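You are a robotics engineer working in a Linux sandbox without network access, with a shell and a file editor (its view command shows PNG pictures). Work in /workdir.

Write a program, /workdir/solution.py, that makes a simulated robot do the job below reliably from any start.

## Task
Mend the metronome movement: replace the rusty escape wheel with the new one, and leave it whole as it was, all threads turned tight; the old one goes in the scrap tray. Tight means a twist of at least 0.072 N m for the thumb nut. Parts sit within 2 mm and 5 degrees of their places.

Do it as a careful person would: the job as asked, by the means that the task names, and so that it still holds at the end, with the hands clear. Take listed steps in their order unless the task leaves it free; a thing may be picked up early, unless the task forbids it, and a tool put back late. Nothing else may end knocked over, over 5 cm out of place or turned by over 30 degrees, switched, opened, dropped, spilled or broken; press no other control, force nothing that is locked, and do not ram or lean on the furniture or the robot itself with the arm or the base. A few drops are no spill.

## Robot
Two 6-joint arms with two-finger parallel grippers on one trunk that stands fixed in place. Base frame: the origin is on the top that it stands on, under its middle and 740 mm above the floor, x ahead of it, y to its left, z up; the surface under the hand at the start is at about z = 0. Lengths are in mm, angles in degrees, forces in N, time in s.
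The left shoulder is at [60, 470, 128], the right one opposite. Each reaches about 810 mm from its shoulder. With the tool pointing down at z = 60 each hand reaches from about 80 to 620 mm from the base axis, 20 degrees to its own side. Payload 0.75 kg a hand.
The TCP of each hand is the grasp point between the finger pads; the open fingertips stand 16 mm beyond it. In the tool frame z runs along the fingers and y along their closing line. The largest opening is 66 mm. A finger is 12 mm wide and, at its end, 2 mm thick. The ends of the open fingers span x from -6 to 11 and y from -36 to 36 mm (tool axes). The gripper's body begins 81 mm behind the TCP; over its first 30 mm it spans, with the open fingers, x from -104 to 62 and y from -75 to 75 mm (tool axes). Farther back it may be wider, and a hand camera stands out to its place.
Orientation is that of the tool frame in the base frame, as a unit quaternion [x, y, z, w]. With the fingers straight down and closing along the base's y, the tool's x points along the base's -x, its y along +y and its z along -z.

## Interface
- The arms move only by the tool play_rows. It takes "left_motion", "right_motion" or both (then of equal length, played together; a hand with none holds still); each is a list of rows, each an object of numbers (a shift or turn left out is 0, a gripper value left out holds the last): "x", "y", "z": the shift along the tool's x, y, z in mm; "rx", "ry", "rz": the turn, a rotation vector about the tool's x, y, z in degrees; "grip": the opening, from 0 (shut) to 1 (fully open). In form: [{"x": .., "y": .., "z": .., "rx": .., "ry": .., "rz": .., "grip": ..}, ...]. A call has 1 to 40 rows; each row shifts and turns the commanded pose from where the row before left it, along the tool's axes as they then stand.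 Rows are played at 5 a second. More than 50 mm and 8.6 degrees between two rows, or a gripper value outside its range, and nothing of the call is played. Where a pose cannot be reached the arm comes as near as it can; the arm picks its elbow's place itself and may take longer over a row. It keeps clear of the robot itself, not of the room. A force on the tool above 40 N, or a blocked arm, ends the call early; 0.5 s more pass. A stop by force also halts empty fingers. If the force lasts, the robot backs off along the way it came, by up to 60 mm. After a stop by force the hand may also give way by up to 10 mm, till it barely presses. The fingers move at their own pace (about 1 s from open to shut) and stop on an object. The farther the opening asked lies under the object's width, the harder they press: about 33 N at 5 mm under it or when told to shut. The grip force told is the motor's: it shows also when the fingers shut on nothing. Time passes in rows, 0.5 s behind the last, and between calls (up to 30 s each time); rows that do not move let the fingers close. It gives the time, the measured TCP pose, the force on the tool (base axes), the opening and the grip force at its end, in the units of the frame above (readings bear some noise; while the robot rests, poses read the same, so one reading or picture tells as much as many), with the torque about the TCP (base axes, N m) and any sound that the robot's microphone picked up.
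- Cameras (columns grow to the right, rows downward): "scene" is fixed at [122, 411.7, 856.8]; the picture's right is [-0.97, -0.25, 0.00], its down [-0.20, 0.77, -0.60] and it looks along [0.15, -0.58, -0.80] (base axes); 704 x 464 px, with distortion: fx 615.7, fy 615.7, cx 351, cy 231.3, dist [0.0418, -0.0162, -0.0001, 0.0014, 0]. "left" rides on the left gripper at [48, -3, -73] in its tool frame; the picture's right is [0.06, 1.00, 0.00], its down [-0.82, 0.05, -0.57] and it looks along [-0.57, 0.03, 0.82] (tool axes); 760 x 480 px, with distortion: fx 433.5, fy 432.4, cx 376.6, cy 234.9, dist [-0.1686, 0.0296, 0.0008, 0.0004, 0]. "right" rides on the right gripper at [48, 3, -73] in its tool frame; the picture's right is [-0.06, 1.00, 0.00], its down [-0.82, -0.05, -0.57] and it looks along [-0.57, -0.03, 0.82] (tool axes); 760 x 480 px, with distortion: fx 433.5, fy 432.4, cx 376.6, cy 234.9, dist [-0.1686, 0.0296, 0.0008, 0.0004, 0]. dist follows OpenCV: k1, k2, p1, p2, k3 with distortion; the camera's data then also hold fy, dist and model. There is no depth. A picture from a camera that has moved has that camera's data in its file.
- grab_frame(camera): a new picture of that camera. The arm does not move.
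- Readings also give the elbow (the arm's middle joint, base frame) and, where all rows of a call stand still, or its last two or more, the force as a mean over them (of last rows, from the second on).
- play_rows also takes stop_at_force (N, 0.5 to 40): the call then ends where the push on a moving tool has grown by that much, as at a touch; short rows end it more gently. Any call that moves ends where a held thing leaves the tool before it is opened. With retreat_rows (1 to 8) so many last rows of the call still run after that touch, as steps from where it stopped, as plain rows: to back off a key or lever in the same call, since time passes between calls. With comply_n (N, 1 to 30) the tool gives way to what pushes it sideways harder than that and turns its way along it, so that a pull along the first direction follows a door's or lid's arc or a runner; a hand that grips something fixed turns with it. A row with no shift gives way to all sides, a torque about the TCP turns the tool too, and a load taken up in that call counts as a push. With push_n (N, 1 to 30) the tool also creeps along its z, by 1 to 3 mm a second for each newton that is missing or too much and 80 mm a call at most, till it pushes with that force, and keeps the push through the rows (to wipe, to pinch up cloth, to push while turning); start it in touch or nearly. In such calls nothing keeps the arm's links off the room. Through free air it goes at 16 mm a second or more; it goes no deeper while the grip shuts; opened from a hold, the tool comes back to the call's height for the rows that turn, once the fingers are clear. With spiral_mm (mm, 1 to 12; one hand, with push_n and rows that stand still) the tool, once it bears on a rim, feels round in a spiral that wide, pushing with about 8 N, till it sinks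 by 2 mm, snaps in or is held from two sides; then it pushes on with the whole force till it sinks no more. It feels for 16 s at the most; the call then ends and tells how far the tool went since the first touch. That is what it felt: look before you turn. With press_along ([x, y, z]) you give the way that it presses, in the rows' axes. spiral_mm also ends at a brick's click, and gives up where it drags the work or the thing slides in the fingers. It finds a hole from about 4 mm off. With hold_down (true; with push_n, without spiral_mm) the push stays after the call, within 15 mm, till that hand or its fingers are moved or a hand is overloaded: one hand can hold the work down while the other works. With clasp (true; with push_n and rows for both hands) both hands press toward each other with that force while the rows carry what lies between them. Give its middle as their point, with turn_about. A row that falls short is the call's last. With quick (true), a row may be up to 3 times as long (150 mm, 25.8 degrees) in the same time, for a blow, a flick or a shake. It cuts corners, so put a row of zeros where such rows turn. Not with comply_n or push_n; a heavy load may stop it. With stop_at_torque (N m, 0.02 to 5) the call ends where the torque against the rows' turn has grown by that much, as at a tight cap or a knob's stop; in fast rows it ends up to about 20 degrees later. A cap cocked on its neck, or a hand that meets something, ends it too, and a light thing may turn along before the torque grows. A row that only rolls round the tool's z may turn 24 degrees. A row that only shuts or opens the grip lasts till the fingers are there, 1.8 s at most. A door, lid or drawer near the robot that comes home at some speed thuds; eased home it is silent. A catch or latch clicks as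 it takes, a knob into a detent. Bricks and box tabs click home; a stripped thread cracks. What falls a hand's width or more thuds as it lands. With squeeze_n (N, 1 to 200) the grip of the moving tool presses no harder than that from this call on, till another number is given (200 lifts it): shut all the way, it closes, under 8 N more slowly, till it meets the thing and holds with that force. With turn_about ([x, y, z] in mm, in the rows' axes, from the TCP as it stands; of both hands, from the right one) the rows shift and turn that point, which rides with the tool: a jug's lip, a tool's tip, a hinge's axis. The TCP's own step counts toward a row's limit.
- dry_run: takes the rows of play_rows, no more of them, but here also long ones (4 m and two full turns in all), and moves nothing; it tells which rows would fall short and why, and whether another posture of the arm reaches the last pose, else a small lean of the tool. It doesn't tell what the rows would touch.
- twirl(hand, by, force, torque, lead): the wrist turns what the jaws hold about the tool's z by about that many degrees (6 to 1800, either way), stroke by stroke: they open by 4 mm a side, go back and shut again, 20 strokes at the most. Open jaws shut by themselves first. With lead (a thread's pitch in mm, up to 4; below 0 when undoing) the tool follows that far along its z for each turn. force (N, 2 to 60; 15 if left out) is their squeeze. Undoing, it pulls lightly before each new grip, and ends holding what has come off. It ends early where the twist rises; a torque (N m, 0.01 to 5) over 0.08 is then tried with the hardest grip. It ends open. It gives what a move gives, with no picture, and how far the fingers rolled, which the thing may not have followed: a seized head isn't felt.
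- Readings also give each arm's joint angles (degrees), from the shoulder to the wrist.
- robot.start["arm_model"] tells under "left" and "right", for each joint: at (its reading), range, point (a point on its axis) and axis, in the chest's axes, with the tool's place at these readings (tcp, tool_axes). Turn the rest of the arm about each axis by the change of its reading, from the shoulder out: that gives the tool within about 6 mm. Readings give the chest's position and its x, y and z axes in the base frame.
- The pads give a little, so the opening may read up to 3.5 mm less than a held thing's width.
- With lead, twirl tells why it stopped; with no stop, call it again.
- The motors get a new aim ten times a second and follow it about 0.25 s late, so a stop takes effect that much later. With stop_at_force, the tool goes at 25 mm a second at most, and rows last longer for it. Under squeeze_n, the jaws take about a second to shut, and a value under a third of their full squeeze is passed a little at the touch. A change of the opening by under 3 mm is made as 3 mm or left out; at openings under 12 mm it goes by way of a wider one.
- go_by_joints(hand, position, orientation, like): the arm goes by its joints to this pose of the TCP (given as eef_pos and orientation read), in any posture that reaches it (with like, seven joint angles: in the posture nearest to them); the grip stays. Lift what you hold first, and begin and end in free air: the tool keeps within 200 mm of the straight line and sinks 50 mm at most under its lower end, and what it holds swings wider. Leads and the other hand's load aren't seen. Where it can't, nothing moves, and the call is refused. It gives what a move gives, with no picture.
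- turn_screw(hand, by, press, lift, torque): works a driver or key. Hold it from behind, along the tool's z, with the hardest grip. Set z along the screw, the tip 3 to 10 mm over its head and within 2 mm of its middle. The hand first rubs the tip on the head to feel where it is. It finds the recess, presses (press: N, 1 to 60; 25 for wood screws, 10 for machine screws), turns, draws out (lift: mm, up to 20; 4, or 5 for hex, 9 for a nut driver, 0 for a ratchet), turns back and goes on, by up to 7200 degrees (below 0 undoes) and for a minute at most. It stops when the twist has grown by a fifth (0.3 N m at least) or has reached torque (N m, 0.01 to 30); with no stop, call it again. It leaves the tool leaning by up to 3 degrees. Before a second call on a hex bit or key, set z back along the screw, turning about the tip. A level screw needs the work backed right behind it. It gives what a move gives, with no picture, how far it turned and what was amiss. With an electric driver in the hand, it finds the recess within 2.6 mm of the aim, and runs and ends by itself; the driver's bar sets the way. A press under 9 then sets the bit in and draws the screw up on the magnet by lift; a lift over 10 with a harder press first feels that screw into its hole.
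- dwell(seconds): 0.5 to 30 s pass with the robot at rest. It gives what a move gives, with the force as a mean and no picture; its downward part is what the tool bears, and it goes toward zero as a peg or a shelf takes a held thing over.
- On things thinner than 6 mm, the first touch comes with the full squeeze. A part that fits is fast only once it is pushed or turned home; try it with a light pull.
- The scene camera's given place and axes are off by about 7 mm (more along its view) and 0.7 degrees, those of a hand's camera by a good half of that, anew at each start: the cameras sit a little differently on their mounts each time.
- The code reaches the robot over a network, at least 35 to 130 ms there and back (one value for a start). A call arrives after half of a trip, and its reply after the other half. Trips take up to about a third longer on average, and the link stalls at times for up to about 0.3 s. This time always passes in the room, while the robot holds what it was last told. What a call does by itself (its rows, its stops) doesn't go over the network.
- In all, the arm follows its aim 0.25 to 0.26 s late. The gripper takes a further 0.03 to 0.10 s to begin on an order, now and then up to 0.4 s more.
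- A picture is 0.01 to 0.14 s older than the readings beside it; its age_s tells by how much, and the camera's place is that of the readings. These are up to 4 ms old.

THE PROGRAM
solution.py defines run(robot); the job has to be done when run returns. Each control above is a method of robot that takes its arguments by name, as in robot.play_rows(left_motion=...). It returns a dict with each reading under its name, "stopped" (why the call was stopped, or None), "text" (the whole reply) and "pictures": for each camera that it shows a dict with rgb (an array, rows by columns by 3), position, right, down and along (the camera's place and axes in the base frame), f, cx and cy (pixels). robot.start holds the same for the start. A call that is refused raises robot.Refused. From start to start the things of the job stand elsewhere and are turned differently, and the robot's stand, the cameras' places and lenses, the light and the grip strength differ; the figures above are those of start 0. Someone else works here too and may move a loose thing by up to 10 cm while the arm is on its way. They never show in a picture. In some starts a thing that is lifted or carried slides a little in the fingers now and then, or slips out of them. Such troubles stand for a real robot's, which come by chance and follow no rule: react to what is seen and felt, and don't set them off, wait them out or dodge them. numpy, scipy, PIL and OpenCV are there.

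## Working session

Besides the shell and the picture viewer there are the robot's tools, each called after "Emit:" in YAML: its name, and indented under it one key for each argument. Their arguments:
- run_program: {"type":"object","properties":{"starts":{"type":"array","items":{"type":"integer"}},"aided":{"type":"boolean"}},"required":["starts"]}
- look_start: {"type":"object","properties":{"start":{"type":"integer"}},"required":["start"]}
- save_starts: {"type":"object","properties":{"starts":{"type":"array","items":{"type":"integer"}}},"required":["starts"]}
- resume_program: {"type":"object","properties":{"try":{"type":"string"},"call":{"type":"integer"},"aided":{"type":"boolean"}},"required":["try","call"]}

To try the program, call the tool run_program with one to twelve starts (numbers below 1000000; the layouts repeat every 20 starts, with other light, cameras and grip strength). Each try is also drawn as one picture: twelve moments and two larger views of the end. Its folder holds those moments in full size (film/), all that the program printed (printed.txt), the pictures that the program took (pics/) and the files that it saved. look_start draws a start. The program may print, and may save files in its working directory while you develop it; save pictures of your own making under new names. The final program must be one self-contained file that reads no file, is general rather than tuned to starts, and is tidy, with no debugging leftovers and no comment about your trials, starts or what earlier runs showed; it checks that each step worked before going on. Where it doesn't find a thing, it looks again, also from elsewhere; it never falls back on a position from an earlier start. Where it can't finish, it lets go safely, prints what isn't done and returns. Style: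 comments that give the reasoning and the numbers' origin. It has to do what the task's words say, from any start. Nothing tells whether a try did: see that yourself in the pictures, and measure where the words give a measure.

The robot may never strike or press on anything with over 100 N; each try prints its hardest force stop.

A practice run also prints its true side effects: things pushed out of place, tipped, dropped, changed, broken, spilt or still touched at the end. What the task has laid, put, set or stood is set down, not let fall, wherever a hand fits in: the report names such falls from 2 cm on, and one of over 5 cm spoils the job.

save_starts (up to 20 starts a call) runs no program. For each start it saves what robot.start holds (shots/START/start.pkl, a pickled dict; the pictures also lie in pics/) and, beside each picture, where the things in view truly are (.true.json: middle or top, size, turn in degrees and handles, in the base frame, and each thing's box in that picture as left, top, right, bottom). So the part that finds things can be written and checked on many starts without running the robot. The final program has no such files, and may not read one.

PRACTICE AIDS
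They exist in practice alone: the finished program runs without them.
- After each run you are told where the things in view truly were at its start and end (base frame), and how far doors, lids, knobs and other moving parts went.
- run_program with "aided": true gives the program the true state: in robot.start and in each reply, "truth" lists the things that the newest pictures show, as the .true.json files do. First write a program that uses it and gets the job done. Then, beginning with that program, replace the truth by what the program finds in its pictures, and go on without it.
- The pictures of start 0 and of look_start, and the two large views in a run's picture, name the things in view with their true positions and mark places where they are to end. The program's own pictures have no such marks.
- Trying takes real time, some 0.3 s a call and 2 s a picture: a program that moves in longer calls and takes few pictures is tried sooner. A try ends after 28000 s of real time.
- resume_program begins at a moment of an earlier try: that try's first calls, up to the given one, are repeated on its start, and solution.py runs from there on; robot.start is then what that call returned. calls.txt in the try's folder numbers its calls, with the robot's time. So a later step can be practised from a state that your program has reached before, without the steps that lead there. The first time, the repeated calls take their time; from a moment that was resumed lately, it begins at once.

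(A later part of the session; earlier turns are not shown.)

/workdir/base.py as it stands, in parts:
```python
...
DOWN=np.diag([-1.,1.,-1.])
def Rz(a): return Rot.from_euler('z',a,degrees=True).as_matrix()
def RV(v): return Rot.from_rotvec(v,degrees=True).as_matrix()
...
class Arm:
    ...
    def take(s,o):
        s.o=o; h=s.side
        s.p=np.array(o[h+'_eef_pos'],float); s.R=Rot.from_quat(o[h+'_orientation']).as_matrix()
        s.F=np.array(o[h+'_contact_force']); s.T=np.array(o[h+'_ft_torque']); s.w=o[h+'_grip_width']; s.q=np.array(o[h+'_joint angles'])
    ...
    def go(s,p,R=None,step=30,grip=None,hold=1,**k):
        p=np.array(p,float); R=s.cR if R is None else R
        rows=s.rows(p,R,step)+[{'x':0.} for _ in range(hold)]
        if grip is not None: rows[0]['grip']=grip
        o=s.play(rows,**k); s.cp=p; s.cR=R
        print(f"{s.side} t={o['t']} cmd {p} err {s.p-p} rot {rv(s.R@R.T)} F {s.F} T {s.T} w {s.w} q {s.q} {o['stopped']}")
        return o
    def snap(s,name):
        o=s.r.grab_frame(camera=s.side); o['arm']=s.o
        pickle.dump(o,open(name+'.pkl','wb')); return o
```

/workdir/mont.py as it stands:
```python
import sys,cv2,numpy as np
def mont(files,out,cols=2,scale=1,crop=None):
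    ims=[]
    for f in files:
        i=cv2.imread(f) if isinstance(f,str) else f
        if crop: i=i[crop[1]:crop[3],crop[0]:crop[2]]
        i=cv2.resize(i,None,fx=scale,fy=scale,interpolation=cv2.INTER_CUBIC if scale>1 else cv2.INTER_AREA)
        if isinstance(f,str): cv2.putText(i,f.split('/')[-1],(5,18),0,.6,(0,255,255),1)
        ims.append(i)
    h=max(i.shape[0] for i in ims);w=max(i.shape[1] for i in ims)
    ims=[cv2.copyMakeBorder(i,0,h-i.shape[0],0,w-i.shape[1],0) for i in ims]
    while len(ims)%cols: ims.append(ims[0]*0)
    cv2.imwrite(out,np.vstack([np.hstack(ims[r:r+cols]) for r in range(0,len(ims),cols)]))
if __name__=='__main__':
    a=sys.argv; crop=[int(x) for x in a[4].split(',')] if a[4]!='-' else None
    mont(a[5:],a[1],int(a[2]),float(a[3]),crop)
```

View /workdir/pics/a.png

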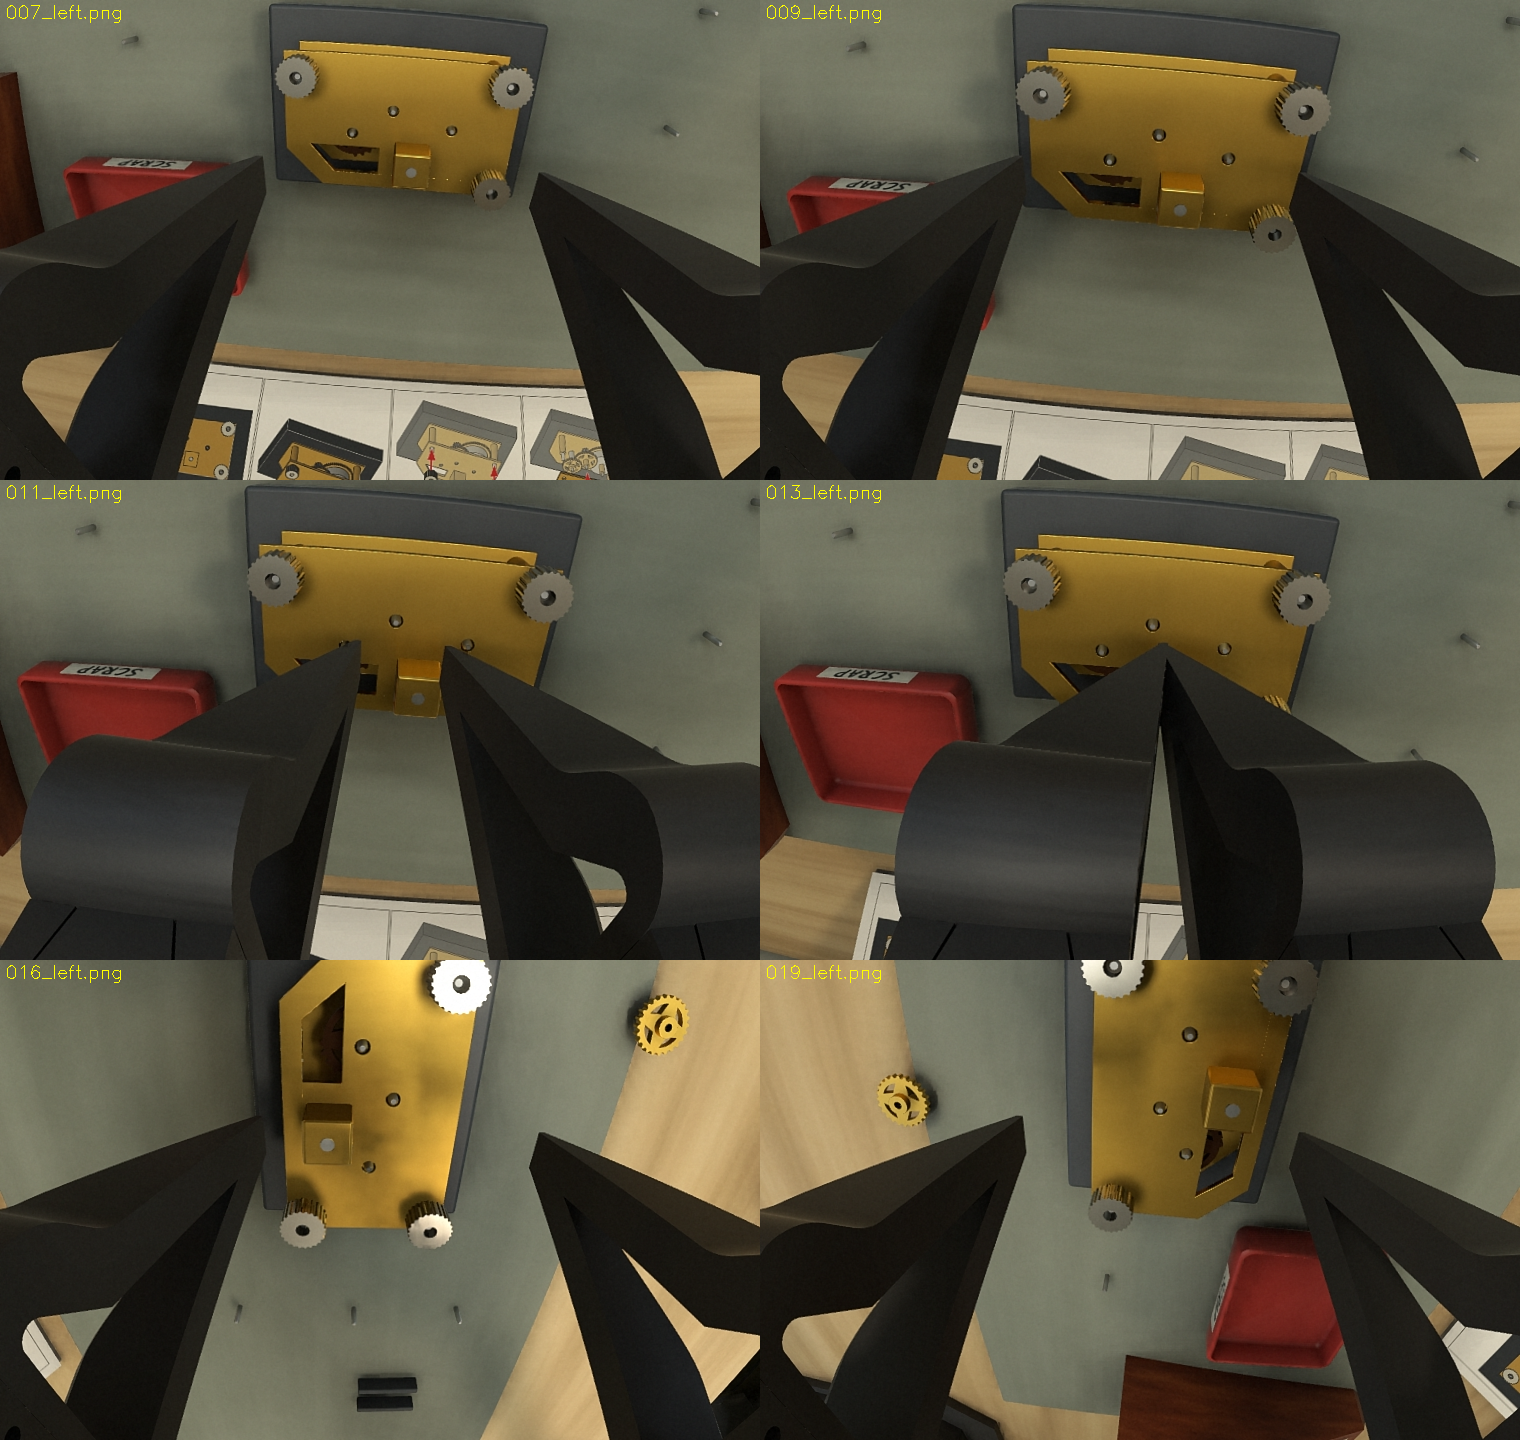

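View /workdir/pics/b.png

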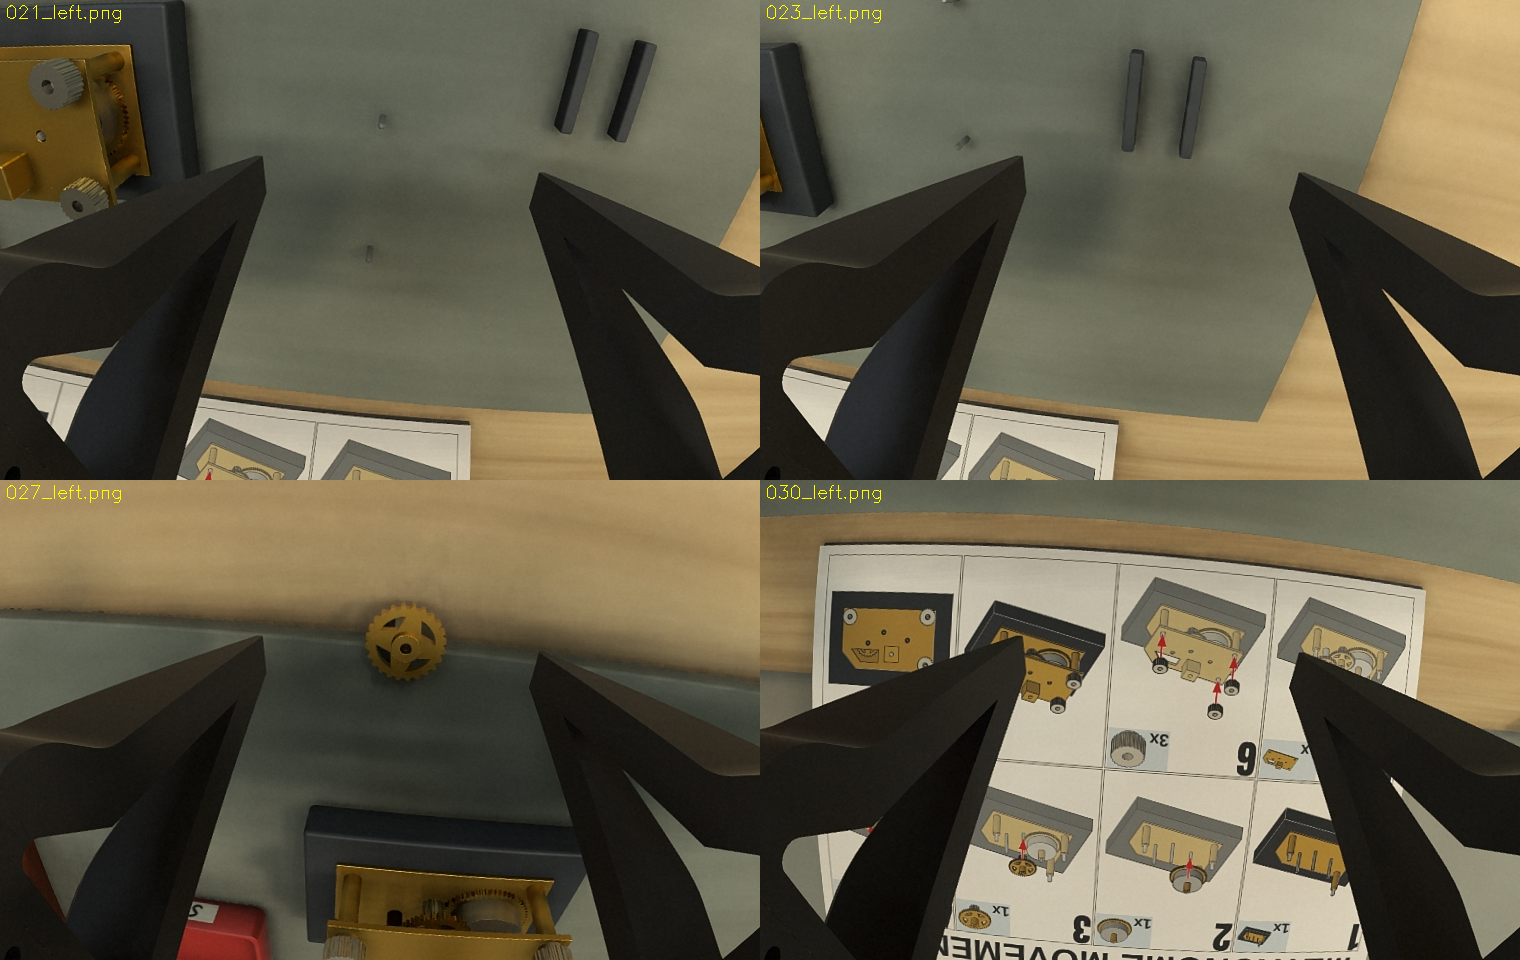

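```bash
cd /workdir; for s in 0 1 5 6; do python3 -c "
import json
for t in json.load(open('shots/$s/pics/000_scene.true.json'))['things']:
    if 'new' in t['name']: print(t)"; done
cat base.py > solution.py; cat >> solution.py <<'E'
def run(robot):
    L=Arm(robot,'left'); R=Arm(robot,'right')
    R.go([300,-330,250],DOWN)
    def look(name,target,yaw,pitch,dist):
        # pitch: tilt of the tool about its y; target appears 12 deg above the picture centre
        Rt=Rz(yaw)@RV([0,-pitch,0])@DOWN
        d=Rt@np.array([-np.sin(np.radians(22)),0,np.cos(np.radians(22))])
        cam=np.array(target)-d*dist
        p=cam-Rt@np.array([48,-3,-73.])
        try:
            L.go(p,Rt); L.snap(name)
        except robot.Refused as e: print(e)
    c=[300,20,60]
    for i,yaw in enumerate([0,45,90,135,-45,-90]):
        look(f'b{i}',c,yaw,0,150)
    look('c0',c,-90,30,140)
    look('c1',c,-60,45,140)
    look('c2',c,-30,45,140)
    look('c3',c,0,45,140)
    look('c4',c,0,-20,160)
    w=[237,-83,25]
    look('w0',w,0,0,160)
    look('w1',w,0,0,125)
    look('w2',w,-45,30,130)
    look('w3',w,-60,45,130)
    look('w4',w,-45,20,200)
    look('l0',[560,-73,130],0,25,230)
    look('l1',[590,-130,190],-10,45,170)
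    look('l2',[590,-10,190],-10,45,170)
    look('l3',[560,70,70],-10,20,170)
E
```

```text
{'name': 'new wheel', 'centre': [181.0, -59.0, 12.0], 'size': [23.0, 22.0, 24.0], 'yaw': -10.0, 'tilt': 0, 'foot_top_z': [0.0, 24.0], 'box': [378, 296, 394, 312]}
{'name': 'new wheel', 'centre': [180.0, -83.0, 12.0], 'size': [23.0, 22.0, 24.0], 'yaw': 123.0, 'tilt': 0, 'foot_top_z': [0.0, 24.0], 'box': [431, 344, 448, 361]}
{'name': 'new wheel', 'centre': [187.0, -89.0, 25.0], 'size': [23.0, 22.0, 24.0], 'yaw': -33.0, 'tilt': 0, 'foot_top_z': [13.0, 37.0], 'box': [382, 378, 404, 401]}
{'name': 'new wheel', 'centre': [173.0, -85.0, 8.0], 'size': [23.0, 22.0, 24.0], 'yaw': -16.0, 'tilt': 66, 'foot_top_z': [-8.0, 24.0], 'box': [402, 347, 420, 365]}
```

Emit:
run_program:
  starts: [3]
  aided: true

```text
start 3: the program ran to its end; ended at 43 s after 41 calls; force stops 0; side effects: none; picture: runs/004_start3/film.png
truly, at the start (base frame, mm): spring barrel middle [300.0, 40.0, 45.0], turned -90.0 degrees; centre wheel middle [294.0, 17.0, 45.0], turned -90.0 degrees; new wheel middle [237.0, -83.0, 25.0], turned -103.0 degrees; front plate middle [300.0, 20.0, 66.0], turned -90.0 degrees; thumb nut middle [279.0, 58.0, 66.0], turned -90.0 degrees; thumb nut middle [321.0, 58.0, 66.0], turned -90.0 degrees; thumb nut middle [281.0, -19.0, 66.0], turned -90.0 degrees; rusty escape wheel middle [304.0, 1.0, 45.0], turned -90.0 degrees; scrap tray top [380.0, -115.0, 17.0], turned -90.0 degrees; metronome case middle [388.0, -242.0, 58.0], turned 0.0 degrees; scrap tray middle [380.0, -115.0, 23.0], turned -90.0 degrees; movement frame middle [300.0, 20.0, 41.0], turned -90.0 degrees; metronome workboard middle [335.0, 20.0, 13.0], turned -90.0 degrees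; metronome leaflet middle [611.0, -73.0, 133.0], turned -91.0 degrees
truly, at the end (base frame, mm): spring barrel middle [300.0, 40.0, 45.0], turned -90.0 degrees; centre wheel middle [294.0, 17.0, 45.0], turned -90.0 degrees; new wheel middle [237.0, -83.0, 25.0], turned -103.0 degrees; front plate middle [300.0, 20.0, 66.0], turned -90.0 degrees; thumb nut middle [279.0, 58.0, 66.0], turned -90.0 degrees; thumb nut middle [321.0, 58.0, 66.0], turned -90.0 degrees; thumb nut middle [281.0, -19.0, 66.0], turned -90.0 degrees; scrap tray top [380.0, -115.0, 17.0], turned -90.0 degrees; metronome leaflet middle [611.0, -73.0, 133.0], turned -91.0 degrees; metronome workboard middle [335.0, 20.0, 13.0], turned -90.0 degrees; scrap tray middle [380.0, -115.0, 23.0], turned -90.0 degrees; movement frame middle [300.0, 20.0, 41.0], turned -90.0 degrees; metronome case middle [388.0, -242.0, 58.0], turned 0.0 degrees; teal t-shirt middle [308.0, -631.0, 32.0], its own corners (two of the hem, then the upper outer ends) [[229.0, -635.0, 1.0], [301.0, -627.0, 1.0], [358.0, -729.0, 1.0], [253.0, -554.0, 1.0]], the middle of its top edge [392.0, -653.0, 5.0], 20% lying open
  0.   90.4  31.2  59.2 -78.1] None
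left t=20.4 cmd [280.94  59.01  97.02] err [17.56  6.09 -4.72] rot [  0.35   0.43 -22.24] F [ 7.4 -7.5 -2.6] T [ 0.09  0.17 -0.25] w 65.9 q [ 50.4   9.    0.  117.9  60.   25.5 -81.2] None
left t=22.4 cmd [263.99  44.25  97.02] err [14.81 12.45 -3.62] rot [  0.14   0.02 -24.42] F [ 4.3 -8.1 -3.6] T [-0.26  0.06 -0.08] w 65.9 q [ 65.4   6.3   0.  121.7 -46.   10.9  53.2] None
left t=24.0 cmd [256.69  23.    97.02] err [ 5.81 21.9   0.78] rot [  0.23  -0.25 -24.4 ] F [-1.2  8.1  0.4] T [-0.1   0.   -0.23] w 65.9 q [ 78.7  13.1   0.  111.  -58.6  42.6  94.6] None
left t=26.8 cmd [314.55  23.   134.89] err [ 1.55 -7.9  -2.89] rot [ -1.06  -1.15 -23.96] F [-6.4  7.6 -4.7] T [-1.74 -1.06  0.47] w 65.9 q [ 56.6  57.7   0.   16.2  12.4 121.1  37.5] None
left t=28.7 cmd [225.06 -80.   100.35] err [-35.36  39.7   -7.45] rot [  0.69   0.46 -24.82] F [  5.1 -17.9   0.6] T [ 0.24  0.15 -0.01] w 65.9 q [75.7 38.1  0.  58.6  0.1 84.3 50.8] None
left t=29.9 cmd [238.17 -80.    67.9 ] err [-34.17  35.7    7.  ] rot [ -0.35  -0.35 -24.24] F [ 0.5 -1.8  3.9] T [0.24 0.11 0.09] w 65.9 q [74.4 39.4  0.  59.8 -0.1 80.5 50.1] None
left t=32.2 cmd [221.89 -63.64  65.82] err [-25.79  41.04  -7.72] rot [  1.16   0.13 -24.51] F [  3.  -11.4  -2.1] T [ 0.27  0.   -0.02] w 65.9 q [ 76.   20.1   0.  101.4  -7.2  30.   11.6] None
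left t=33.8 cmd [222.55 -51.96  58.12] err [-22.15  38.66  -6.72] rot [  0.85   0.09 -24.59] F [ 4.4 -8.7 -4.8] T [ 0.08  0.12 -0.28] w 65.9 q [ 69.8  17.3   0.  115.1  66.7  11.  -77.3] None
left t=35.6 cmd [194.04 -35.8  121.45] err [-13.04  52.9   -8.75] rot [  0.9    0.12 -24.28] F [-0.2  2.8 -4.6] T [-0.29 -0.01 -0.01] w 65.9 q [76.2 12.5  0.  98.3 -3.5 50.3  8.4] None
left t=37.8 cmd [466.14 -70.   240.98] err [-130.74  -12.8   -41.88] rot [  1.41   1.87 -39.34] F [-3.   7.7 -1.8] T [-0.16  0.02 -0.08] w 65.9 q [ 67.1  51.6   0.   15.7 -11.   92.6  25.1] None
left t=39.2 cmd [ 520.67 -114.73  238.75] err [-169.37  -37.97  -58.05] rot [  2.01   2.45 -39.17] F [  8.  -22.4   3.9] T [0.15 0.18 0.06] w 65.9 q [ 68.7  48.7   0.   32.1 -15.4  60.1  22.2] None
left t=40.8 cmd [520.67   5.27 238.75] err [-90.67 -63.17 -56.05] rot [  1.72   2.63 -39.03] F [ 10.8 -16.    2.9] T [0.28 0.11 0.01] w 65.9 q [56.6 32.9  0.  60.2 -7.3 45.6 10.6] None
left t=42.7 cmd [517.51  80.54 144.15] err [-47.41 -73.94 -40.55] rot [  0.63   1.49 -39.11] F [-11.6  12.8  -3.4] T [-0.07 -0.17  0.02] w 65.9 q [48.4 45.5  0.  44.9  0.4 71.2 -0.8] None
```

```bash
cd /workdir; head -12 runs/004_start3/printed.txt | cut -c1-260; python3 - <<'E'
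import pickle,glob,cv2
from mont import mont
r='runs/004_start3/'
for n in ['b3','b4','b5','c0']:
    o=pickle.load(open(r+n+'.pkl','rb')); print(n,[l for l in o['arm']['text'].split('\n') if not l.startswith(('right','chest','left_'))])
def im(n): return pickle.load(open(r+n+'.pkl','rb'))['pictures']['left']['rgb'][:,:,::-1].copy()
mont([im(n)[:330,80:680] for n in ['c0','c1','c2','c3','w1','w2','w3','l1','l2']],'pics/a.png',3)
E
```

```text
right t=1.8 cmd [ 300. -330.  250.] err [-1.1  2.  -0.4] rot [-0.11  0.46  0.11] F [5.7 4.7 5.2] T [-0.12  0.21 -0.04] w 65.9 q [ 30.6 -15.    0.  101.9   0.2  93.6  30.5] None
left t=4.0 cmd [291.81  23.   126.08] err [-1.51 -0.7   1.72] rot [ 0.34 -0.11 -0.11] F [-4.3  8.6  0.2] T [0.23 0.22 0.  ] w 65.9 q [62.9 31.   0.  64.1 -0.2 85.1 62.7] None
left t=6.0 cmd [292.09  16.33 126.08] err [0.41 1.27 0.92] rot [-0.02 -0.26 -0.08] F [-6.8 12.8 -3.6] T [-0.2  -0.21 -0.03] w 65.9 q [ 62.9  31.9   0.   62.8  -0.2  85.1 107.7] None
left t=8.0 cmd [297.    11.81 126.08] err [-1.6   0.59  1.82] rot [-0.08 -0.24 -0.49] F [-6.5 12.7 -3.2] T [-0.21 -0.18 -0.03] w 65.9 q [ 62.8  33.3   0.   60.2  -0.1  86.2 152.3] None
left t=9.5 cmd [303.67  12.09 126.08] err [-3.27  0.51  1.22] rot [  0.12  -0.3  -22.16] F [-5.6 10.7 -3.4] T [-0.15 -0.15  0.03] w 65.9 q [ 62.4  33.9   0.   59.3  -0.3  86.7 175.2] None
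left t=14.9 cmd [296.33  27.91 126.08] err [ 4.47  0.29 -9.28] rot [  0.93   0.74 -21.74] F [  8.  -15.1   1.5] T [0.18 0.02 0.02] w 65.9 q [61.4 32.   0.  64.7  0.  84.6 -5.4] None
left t=17.0 cmd [303.    28.19 126.08] err [ 1.3   0.01 -5.48] rot [  0.49   0.49 -21.86] F [-1.9  4.1 -3.3] T [-0.1  -0.13  0.02] w 65.9 q [ 61.1  31.9   0.   64.    0.   84.9 -50.9] None
left t=18.6 cmd [303.    52.25 106.97] err [13.4  -2.25 -7.37] rot [  0.86   0.71 -22.23] F [ 8.7 -9.8 -1.3] T [ 0.2   0.11 -0.14] w 65.9 q [ 48.2  21.5   0.   90.4  31.2  59.2 -78.1] None
left t=20.4 cmd [280.94  59.01  97.02] err [17.56  6.09 -4.72] rot [  0.35   0.43 -22.24] F [ 7.4 -7.5 -2.6] T [ 0.09  0.17 -0.25] w 65.9 q [ 50.4   9.    0.  117.9  60.   25.5 -81.2] None
left t=22.4 cmd [263.99  44.25  97.02] err [14.81 12.45 -3.62] rot [  0.14   0.02 -24.42] F [ 4.3 -8.1 -3.6] T [-0.26  0.06 -0.08] w 65.9 q [ 65.4   6.3   0.  121.7 -46.   10.9  53.2] None
left t=24.0 cmd [256.69  23.    97.02] err [ 5.81 21.9   0.78] rot [  0.23  -0.25 -24.4 ] F [-1.2  8.1  0.4] T [-0.1   0.   -0.23] w 65.9 q [ 78.7  13.1   0.  111.  -58.6  42.6  94.6] None
left t=26.8 cmd [314.55  23.   134.89] err [ 1.55 -7.9  -2.89] rot [ -1.06  -1.15 -23.96] F [-6.4  7.6 -4.7] T [-1.74 -1.06  0.47] w 65.9 q [ 56.6  57.7   0.   16.2  12.4 121.1  37.5] None
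b3 ['t: 9.5', 'left hand out of reach, approached as far as the arm can: row 4 (row 4: joint 6 at its end (1 is at the shoulder); short by 1.0 mm and 7.0 degrees)', "left joints allow a turn about the tool's z of: [350.0, 0.0]"]
b4 ['t: 14.9', "left joints allow a turn about the tool's z of: [170.0, -180.0]"]
b5 ['t: 17.0', "left joints allow a turn about the tool's z of: [120.0, -220.0]"]
c0 ['t: 18.6', "left joints allow a turn about the tool's z of: [90.0, -250.0]"]
```

View /workdir/pics/a.png

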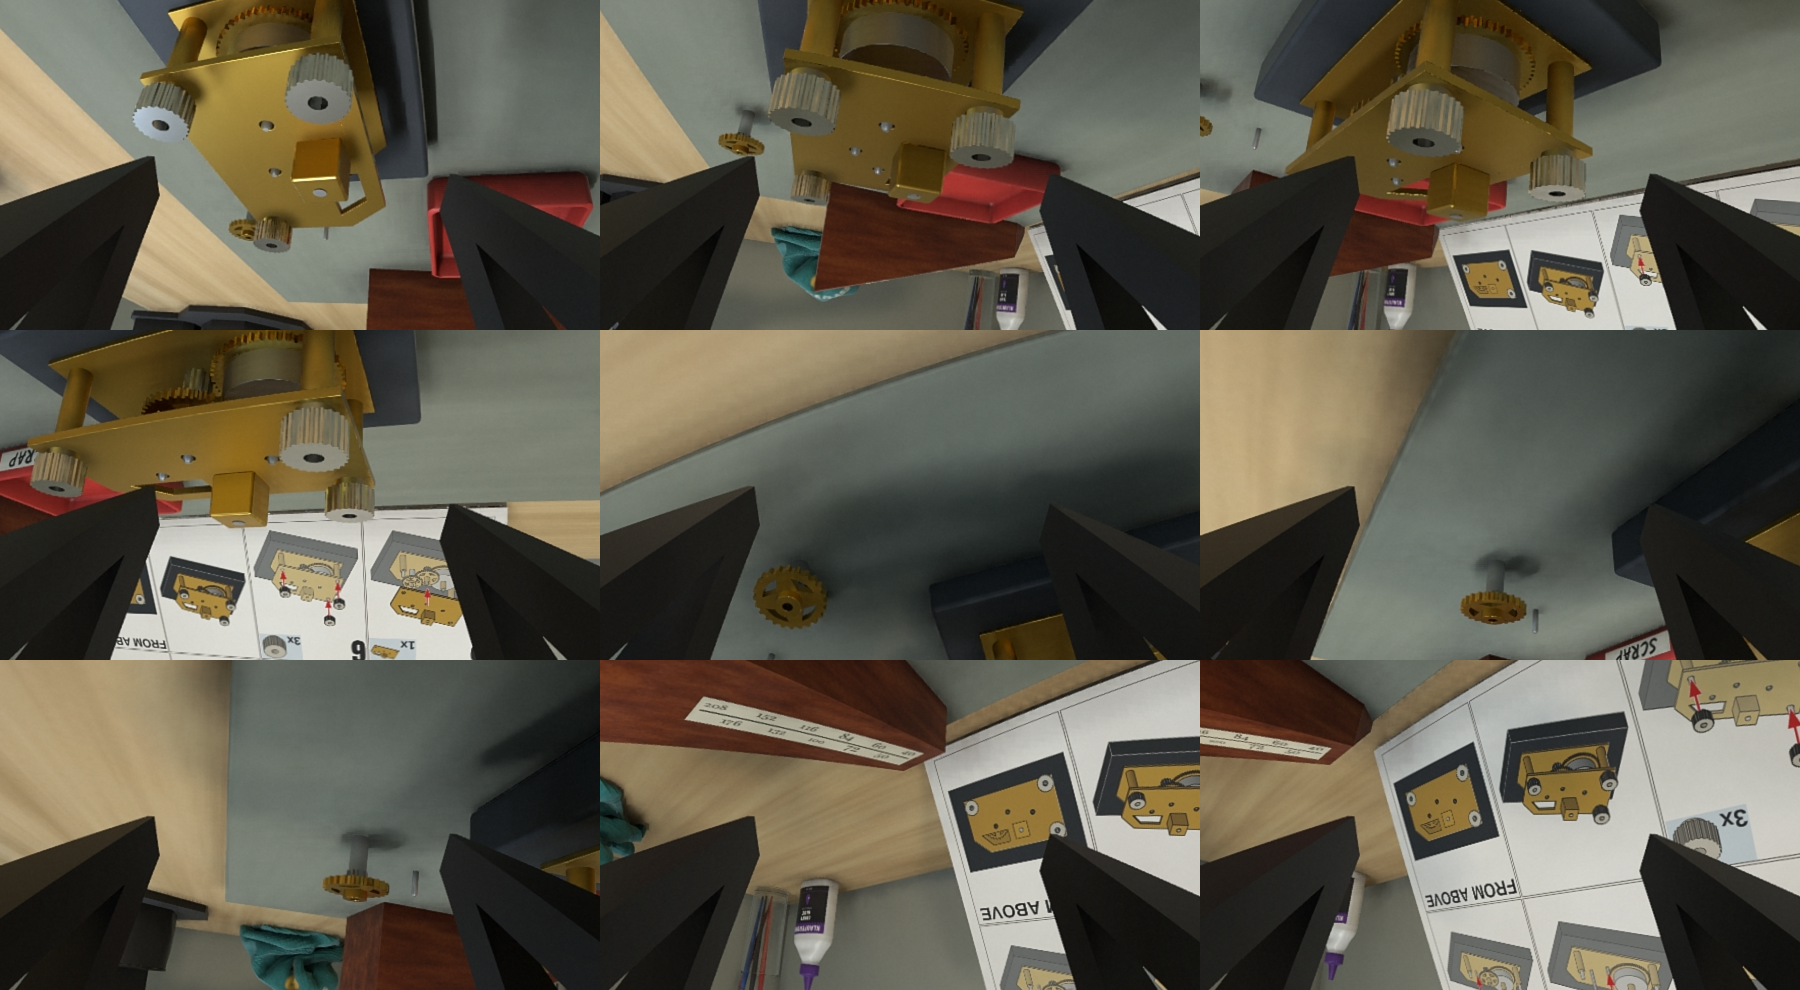

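```bash
cd /workdir; cat base.py > solution.py; cat >> solution.py <<'E'
def run(robot):
    L=Arm(robot,'left'); R=Arm(robot,'right')
    R.go([300,-330,250],DOWN)
    log=[]
    def rec(tag,o): log.append((tag,o['t'],L.cp.copy(),L.cR.copy(),L.p.copy(),L.R.copy(),L.F.copy(),L.T.copy(),L.q.copy(),o.get('left_mean force')))
    def go(tag,p,Rr=DOWN,hold=0,step=30): 
        rec(tag,L.go(p,Rr,hold=hold,step=step))
    def dwell(tag,n,s=.5):
        for i in range(n):
            o=robot.dwell(seconds=s); L.take(o); rec(tag,o)
    c=np.array([300,20,140.])
    go('arrive',c); dwell('dw',8); dwell('dw',3,3)
    go('up',c+[0,0,30]); dwell('dw',8); dwell('dw',3,3)
    go('down',c); dwell('dw',8); dwell('dw',3,3)
    for k in range(12): go('z-',L.cp+[0,0,-2])
    for k in range(14): go('z+',L.cp+[0,0,2])
    dwell('dw',3,3)
    rad=np.array([240,-450,0.]);rad/=np.linalg.norm(rad); tan=np.array([-rad[1],rad[0],0])
    for k in range(8): go('r+',L.cp+rad*.7)
    for k in range(12): go('r-',L.cp-rad*.7)
    dwell('dw',3,3)
    for k in range(8): go('t+',L.cp+tan*.7)
    for k in range(12): go('t-',L.cp-tan*.7)
    dwell('dw',3,3)
    pickle.dump(log,open('log.pkl','wb'))
E
cat > kin.py <<'E'
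import numpy as np,pickle
from scipy.spatial.transform import Rotation as Rot
def RV(v): return Rot.from_rotvec(v,degrees=True).as_matrix()
def rv(R): return Rot.from_matrix(R).as_rotvec(degrees=True)
J6=[0,1,3,4,5,6]
class Kin:
    def __init__(s,m):
        s.at=np.array(m['at'])[J6]; s.pt=np.array(m['point'])[J6]+[0,0,128]; s.ax=np.array(m['axis'])[J6]
        s.ax/=np.linalg.norm(s.ax,axis=1)[:,None]
        s.tcp=np.array(m['tcp'])+[0,0,128]; s.R0=Rot.from_matrix(np.array(m['tool_axes']).T).as_matrix()
    def fk(s,q):
        R=np.eye(3);t=np.zeros(3);P=[];A=[]
        for i in range(6):
            P.append(R@s.pt[i]+t);A.append(R@s.ax[i])
            Q=RV(s.ax[i]*(q[i]-s.at[i])); t=t+R@(s.pt[i]-Q@s.pt[i]); R=R@Q
        p=R@s.tcp+t
        J=np.array([np.r_[np.cross(a,p-o)*np.pi/180,a] for a,o in zip(A,P)]).T
        return p,R@s.R0,J
    def ik(s,p,R,q):
        q=np.array(q,float)
        for i in range(30):
            a,B,J=s.fk(q); e=np.r_[p-a,rv(R@B.T)]
            d=np.linalg.lstsq(J,e,rcond=None)[0]; q+=d*min(1,15/max(1e-9,abs(d).max()))
            if abs(e).max()<1e-4: break
        return q
E
cat > an1.py <<'E'
import sys,pickle,numpy as np
from kin import *
np.set_printoptions(precision=2,suppress=True,linewidth=220,floatmode='fixed',sign=' ')
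log=pickle.load(open(sys.argv[1]+'/log.pkl','rb'))
K=Kin(pickle.load(open('shots/3/start.pkl','rb'))['arm_model']['left'])
rad=np.array([240,-450,0.]);rad/=np.linalg.norm(rad); B=np.array([rad,[-rad[1],rad[0],0],[0,0,1]]);c=np.array([300,20,140])
for tag,t,cp,cR,p,R,F,T,q,m in log:
    q=q[J6];qc=K.ik(cp,cR,q);qm=K.ik(p,R,q);J=K.fk(qm)[2]
    tau=J[:3].T@F*.18/np.pi+J[3:].T@T
    print(f'{tag:4.4s}{t:6.1f}',np.round(B@(cp-c),1),np.round(B@(p-c),1),(qc-qm)[[0,1,2,4]],tau[[0,1,2,4]])
E
```

```text
(no output)
```

Emit:
run_program:
  starts: [3]
  aided: true

```text
start 3: the program ran to its end; ended at 146 s after 112 calls; force stops 0; side effects: none; picture: runs/005_start3/film.png
truly, at the start (base frame, mm): spring barrel middle [300.0, 40.0, 45.0], turned -90.0 degrees; centre wheel middle [294.0, 17.0, 45.0], turned -90.0 degrees; new wheel middle [237.0, -83.0, 25.0], turned -103.0 degrees; front plate middle [300.0, 20.0, 66.0], turned -90.0 degrees; thumb nut middle [279.0, 58.0, 66.0], turned -90.0 degrees; thumb nut middle [321.0, 58.0, 66.0], turned -90.0 degrees; thumb nut middle [281.0, -19.0, 66.0], turned -90.0 degrees; rusty escape wheel middle [304.0, 1.0, 45.0], turned -90.0 degrees; scrap tray top [380.0, -115.0, 17.0], turned -90.0 degrees; metronome case middle [388.0, -242.0, 58.0], turned 0.0 degrees; scrap tray middle [380.0, -115.0, 23.0], turned -90.0 degrees; movement frame middle [300.0, 20.0, 41.0], turned -90.0 degrees; metronome workboard middle [335.0, 20.0, 13.0], turned -90.0 degrees; metronome leaflet middle [611.0, -73.0, 133.0], turned -91.0 degrees
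truly, at the end (base frame, mm): spring barrel middle [300.0, 40.0, 45.0], turned -90.0 degrees; centre wheel middle [294.0, 17.0, 45.0], turned -90.0 degrees; new wheel middle [237.0, -83.0, 25.0], turned -103.0 degrees; front plate middle [300.0, 20.0, 66.0], turned -90.0 degrees; thumb nut middle [279.0, 58.0, 66.0], turned -90.0 degrees; thumb nut middle [321.0, 58.0, 66.0], turned -90.0 degrees; thumb nut middle [281.0, -19.0, 66.0], turned -90.0 degrees; rusty escape wheel middle [304.0, 1.0, 45.0], turned -90.0 degrees; scrap tray top [380.0, -115.0, 17.0], turned -90.0 degrees; movement frame middle [300.0, 20.0, 41.0], turned -90.0 degrees; metronome workboard middle [335.0, 20.0, 13.0], turned -90.0 degrees; scrap tray middle [380.0, -115.0, 23.0], turned -90.0 degrees; metronome case middle [388.0, -242.0, 58.0], turned 0.0 degrees; metronome leaflet middle [611.0, -73.0, 133.0], turned -91.0 degrees; teal t-shirt middle [308.0, -631.0, 32.0], its own corners (two of the hem, then the upper outer ends) [[229.0, -635.0, 1.0], [301.0, -627.0, 1.0], [358.0, -729.0, 1.0], [253.0, -554.0, 1.0]], the middle of its top edge [392.0, -653.0, 5.0], 20% lying open
0 cmd [303.01  24.78 144.  ] err [ 0.69 -1.38 -7.1 ] rot [ 1.26  0.34 -0.11] F [ 4.2 -7.6  0.3] T [0.16 0.11 0.04] w 65.9 q [61.5 32.9  0.  59.2 -0.3 89.1 61.4] None
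left t=125.8 cmd [303.62  25.11 144.  ] err [ 0.08 -1.71 -7.1 ] rot [ 1.15  0.34 -0.11] F [  6.5 -14.9   3.5] T [0.28 0.13 0.  ] w 65.9 q [61.5 32.9  0.  59.2 -0.3 89.  61.4] None
left t=126.6 cmd [303.01  24.78 144.  ] err [ 0.69 -1.38 -7.1 ] rot [ 1.15  0.34 -0.11] F [  6.8 -12.1   2.6] T [0.22 0.08 0.03] w 65.9 q [61.5 32.8  0.  59.2 -0.3 89.  61.4] None
left t=127.3 cmd [302.39  24.45 144.  ] err [ 1.31 -1.05 -7.  ] rot [ 1.15  0.34 -0.11] F [ 4.8 -9.8  1.5] T [0.13 0.08 0.  ] w 65.9 q [61.5 32.8  0.  59.3 -0.3 89.  61.4] None
left t=128.1 cmd [301.77  24.12 144.  ] err [ 1.73 -0.42 -7.7 ] rot [ 1.26  0.34 -0.11] F [  8.3 -15.4   2.3] T [ 0.2   0.14 -0.01] w 65.9 q [61.5 32.8  0.  59.5 -0.3 88.9 61.4] None
left t=128.9 cmd [301.15  23.79 144.  ] err [ 1.35 -0.19 -8.1 ] rot [ 1.26  0.34 -0.11] F [  8.5 -16.4   2.1] T [ 0.23  0.15 -0.04] w 65.9 q [61.6 32.8  0.  59.6 -0.3 88.9 61.4] None
left t=129.7 cmd [300.54  23.46 144.  ] err [ 1.46 -0.16 -8.  ] rot [ 1.26  0.34 -0.11] F [ 6.1 -9.7  0.8] T [0.2  0.11 0.  ] w 65.9 q [61.7 32.8  0.  59.6 -0.3 88.9 61.5] None
left t=130.4 cmd [299.92  23.13 144.  ] err [ 1.68  0.07 -7.7 ] rot [ 1.26  0.34 -0.11] F [ 0.2 -0.7 -2.8] T [-0.04 -0.05 -0.06] w 65.9 q [61.7 32.8  0.  59.6 -0.3 88.9 61.6] None
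left t=131.2 cmd [299.3  22.8 144. ] err [ 0.6 -0.6 -7.8] rot [ 1.26  0.34 -0.23] F [ 4.2 -6.9  0.1] T [ 0.11  0.04 -0.01] w 65.9 q [61.9 32.7  0.  59.6 -0.3 88.9 61.7] None
left t=132.0 cmd [298.68  22.47 144.  ] err [ 0.92 -0.47 -7.6 ] rot [ 1.26  0.34 -0.11] F [ 4.6 -8.1 -0.4] T [ 0.05  0.06 -0.03] w 65.9 q [62.  32.7  0.  59.6 -0.3 88.9 61.8] None
left t=132.7 cmd [298.06  22.14 144.  ] err [ 1.44 -0.14 -7.5 ] rot [ 1.26  0.34 -0.11] F [ 3.8 -7.5 -0.2] T [ 0.05  0.04 -0.02] w 65.9 q [62.  32.7  0.  59.6 -0.3 88.9 61.8] None
left t=133.5 cmd [297.45  21.81 144.  ] err [ 1.75  0.19 -7.3 ] rot [ 1.15  0.34 -0.11] F [ 4.5 -6.3 -1.6] T [-0.01 -0.02 -0.02] w 65.9 q [62.  32.7  0.  59.6 -0.3 88.9 61.8] None
left t=134.3 cmd [296.83  21.48 144.  ] err [ 1.37  0.02 -7.1 ] rot [ 1.15  0.34 -0.11] F [-2.3  4.5 -5. ] T [-0.25 -0.14 -0.04] w 65.9 q [62.1 32.7  0.  59.6 -0.3 88.9 62. ] None
left t=135.1 cmd [296.21  21.15 144.  ] err [ 1.99  0.25 -6.8 ] rot [ 1.15  0.23 -0.23] F [-2.5  3.4 -4.1] T [-0.24 -0.13  0.  ] w 65.9 q [62.1 32.7  0.  59.5 -0.3 88.9 62. ] None
```

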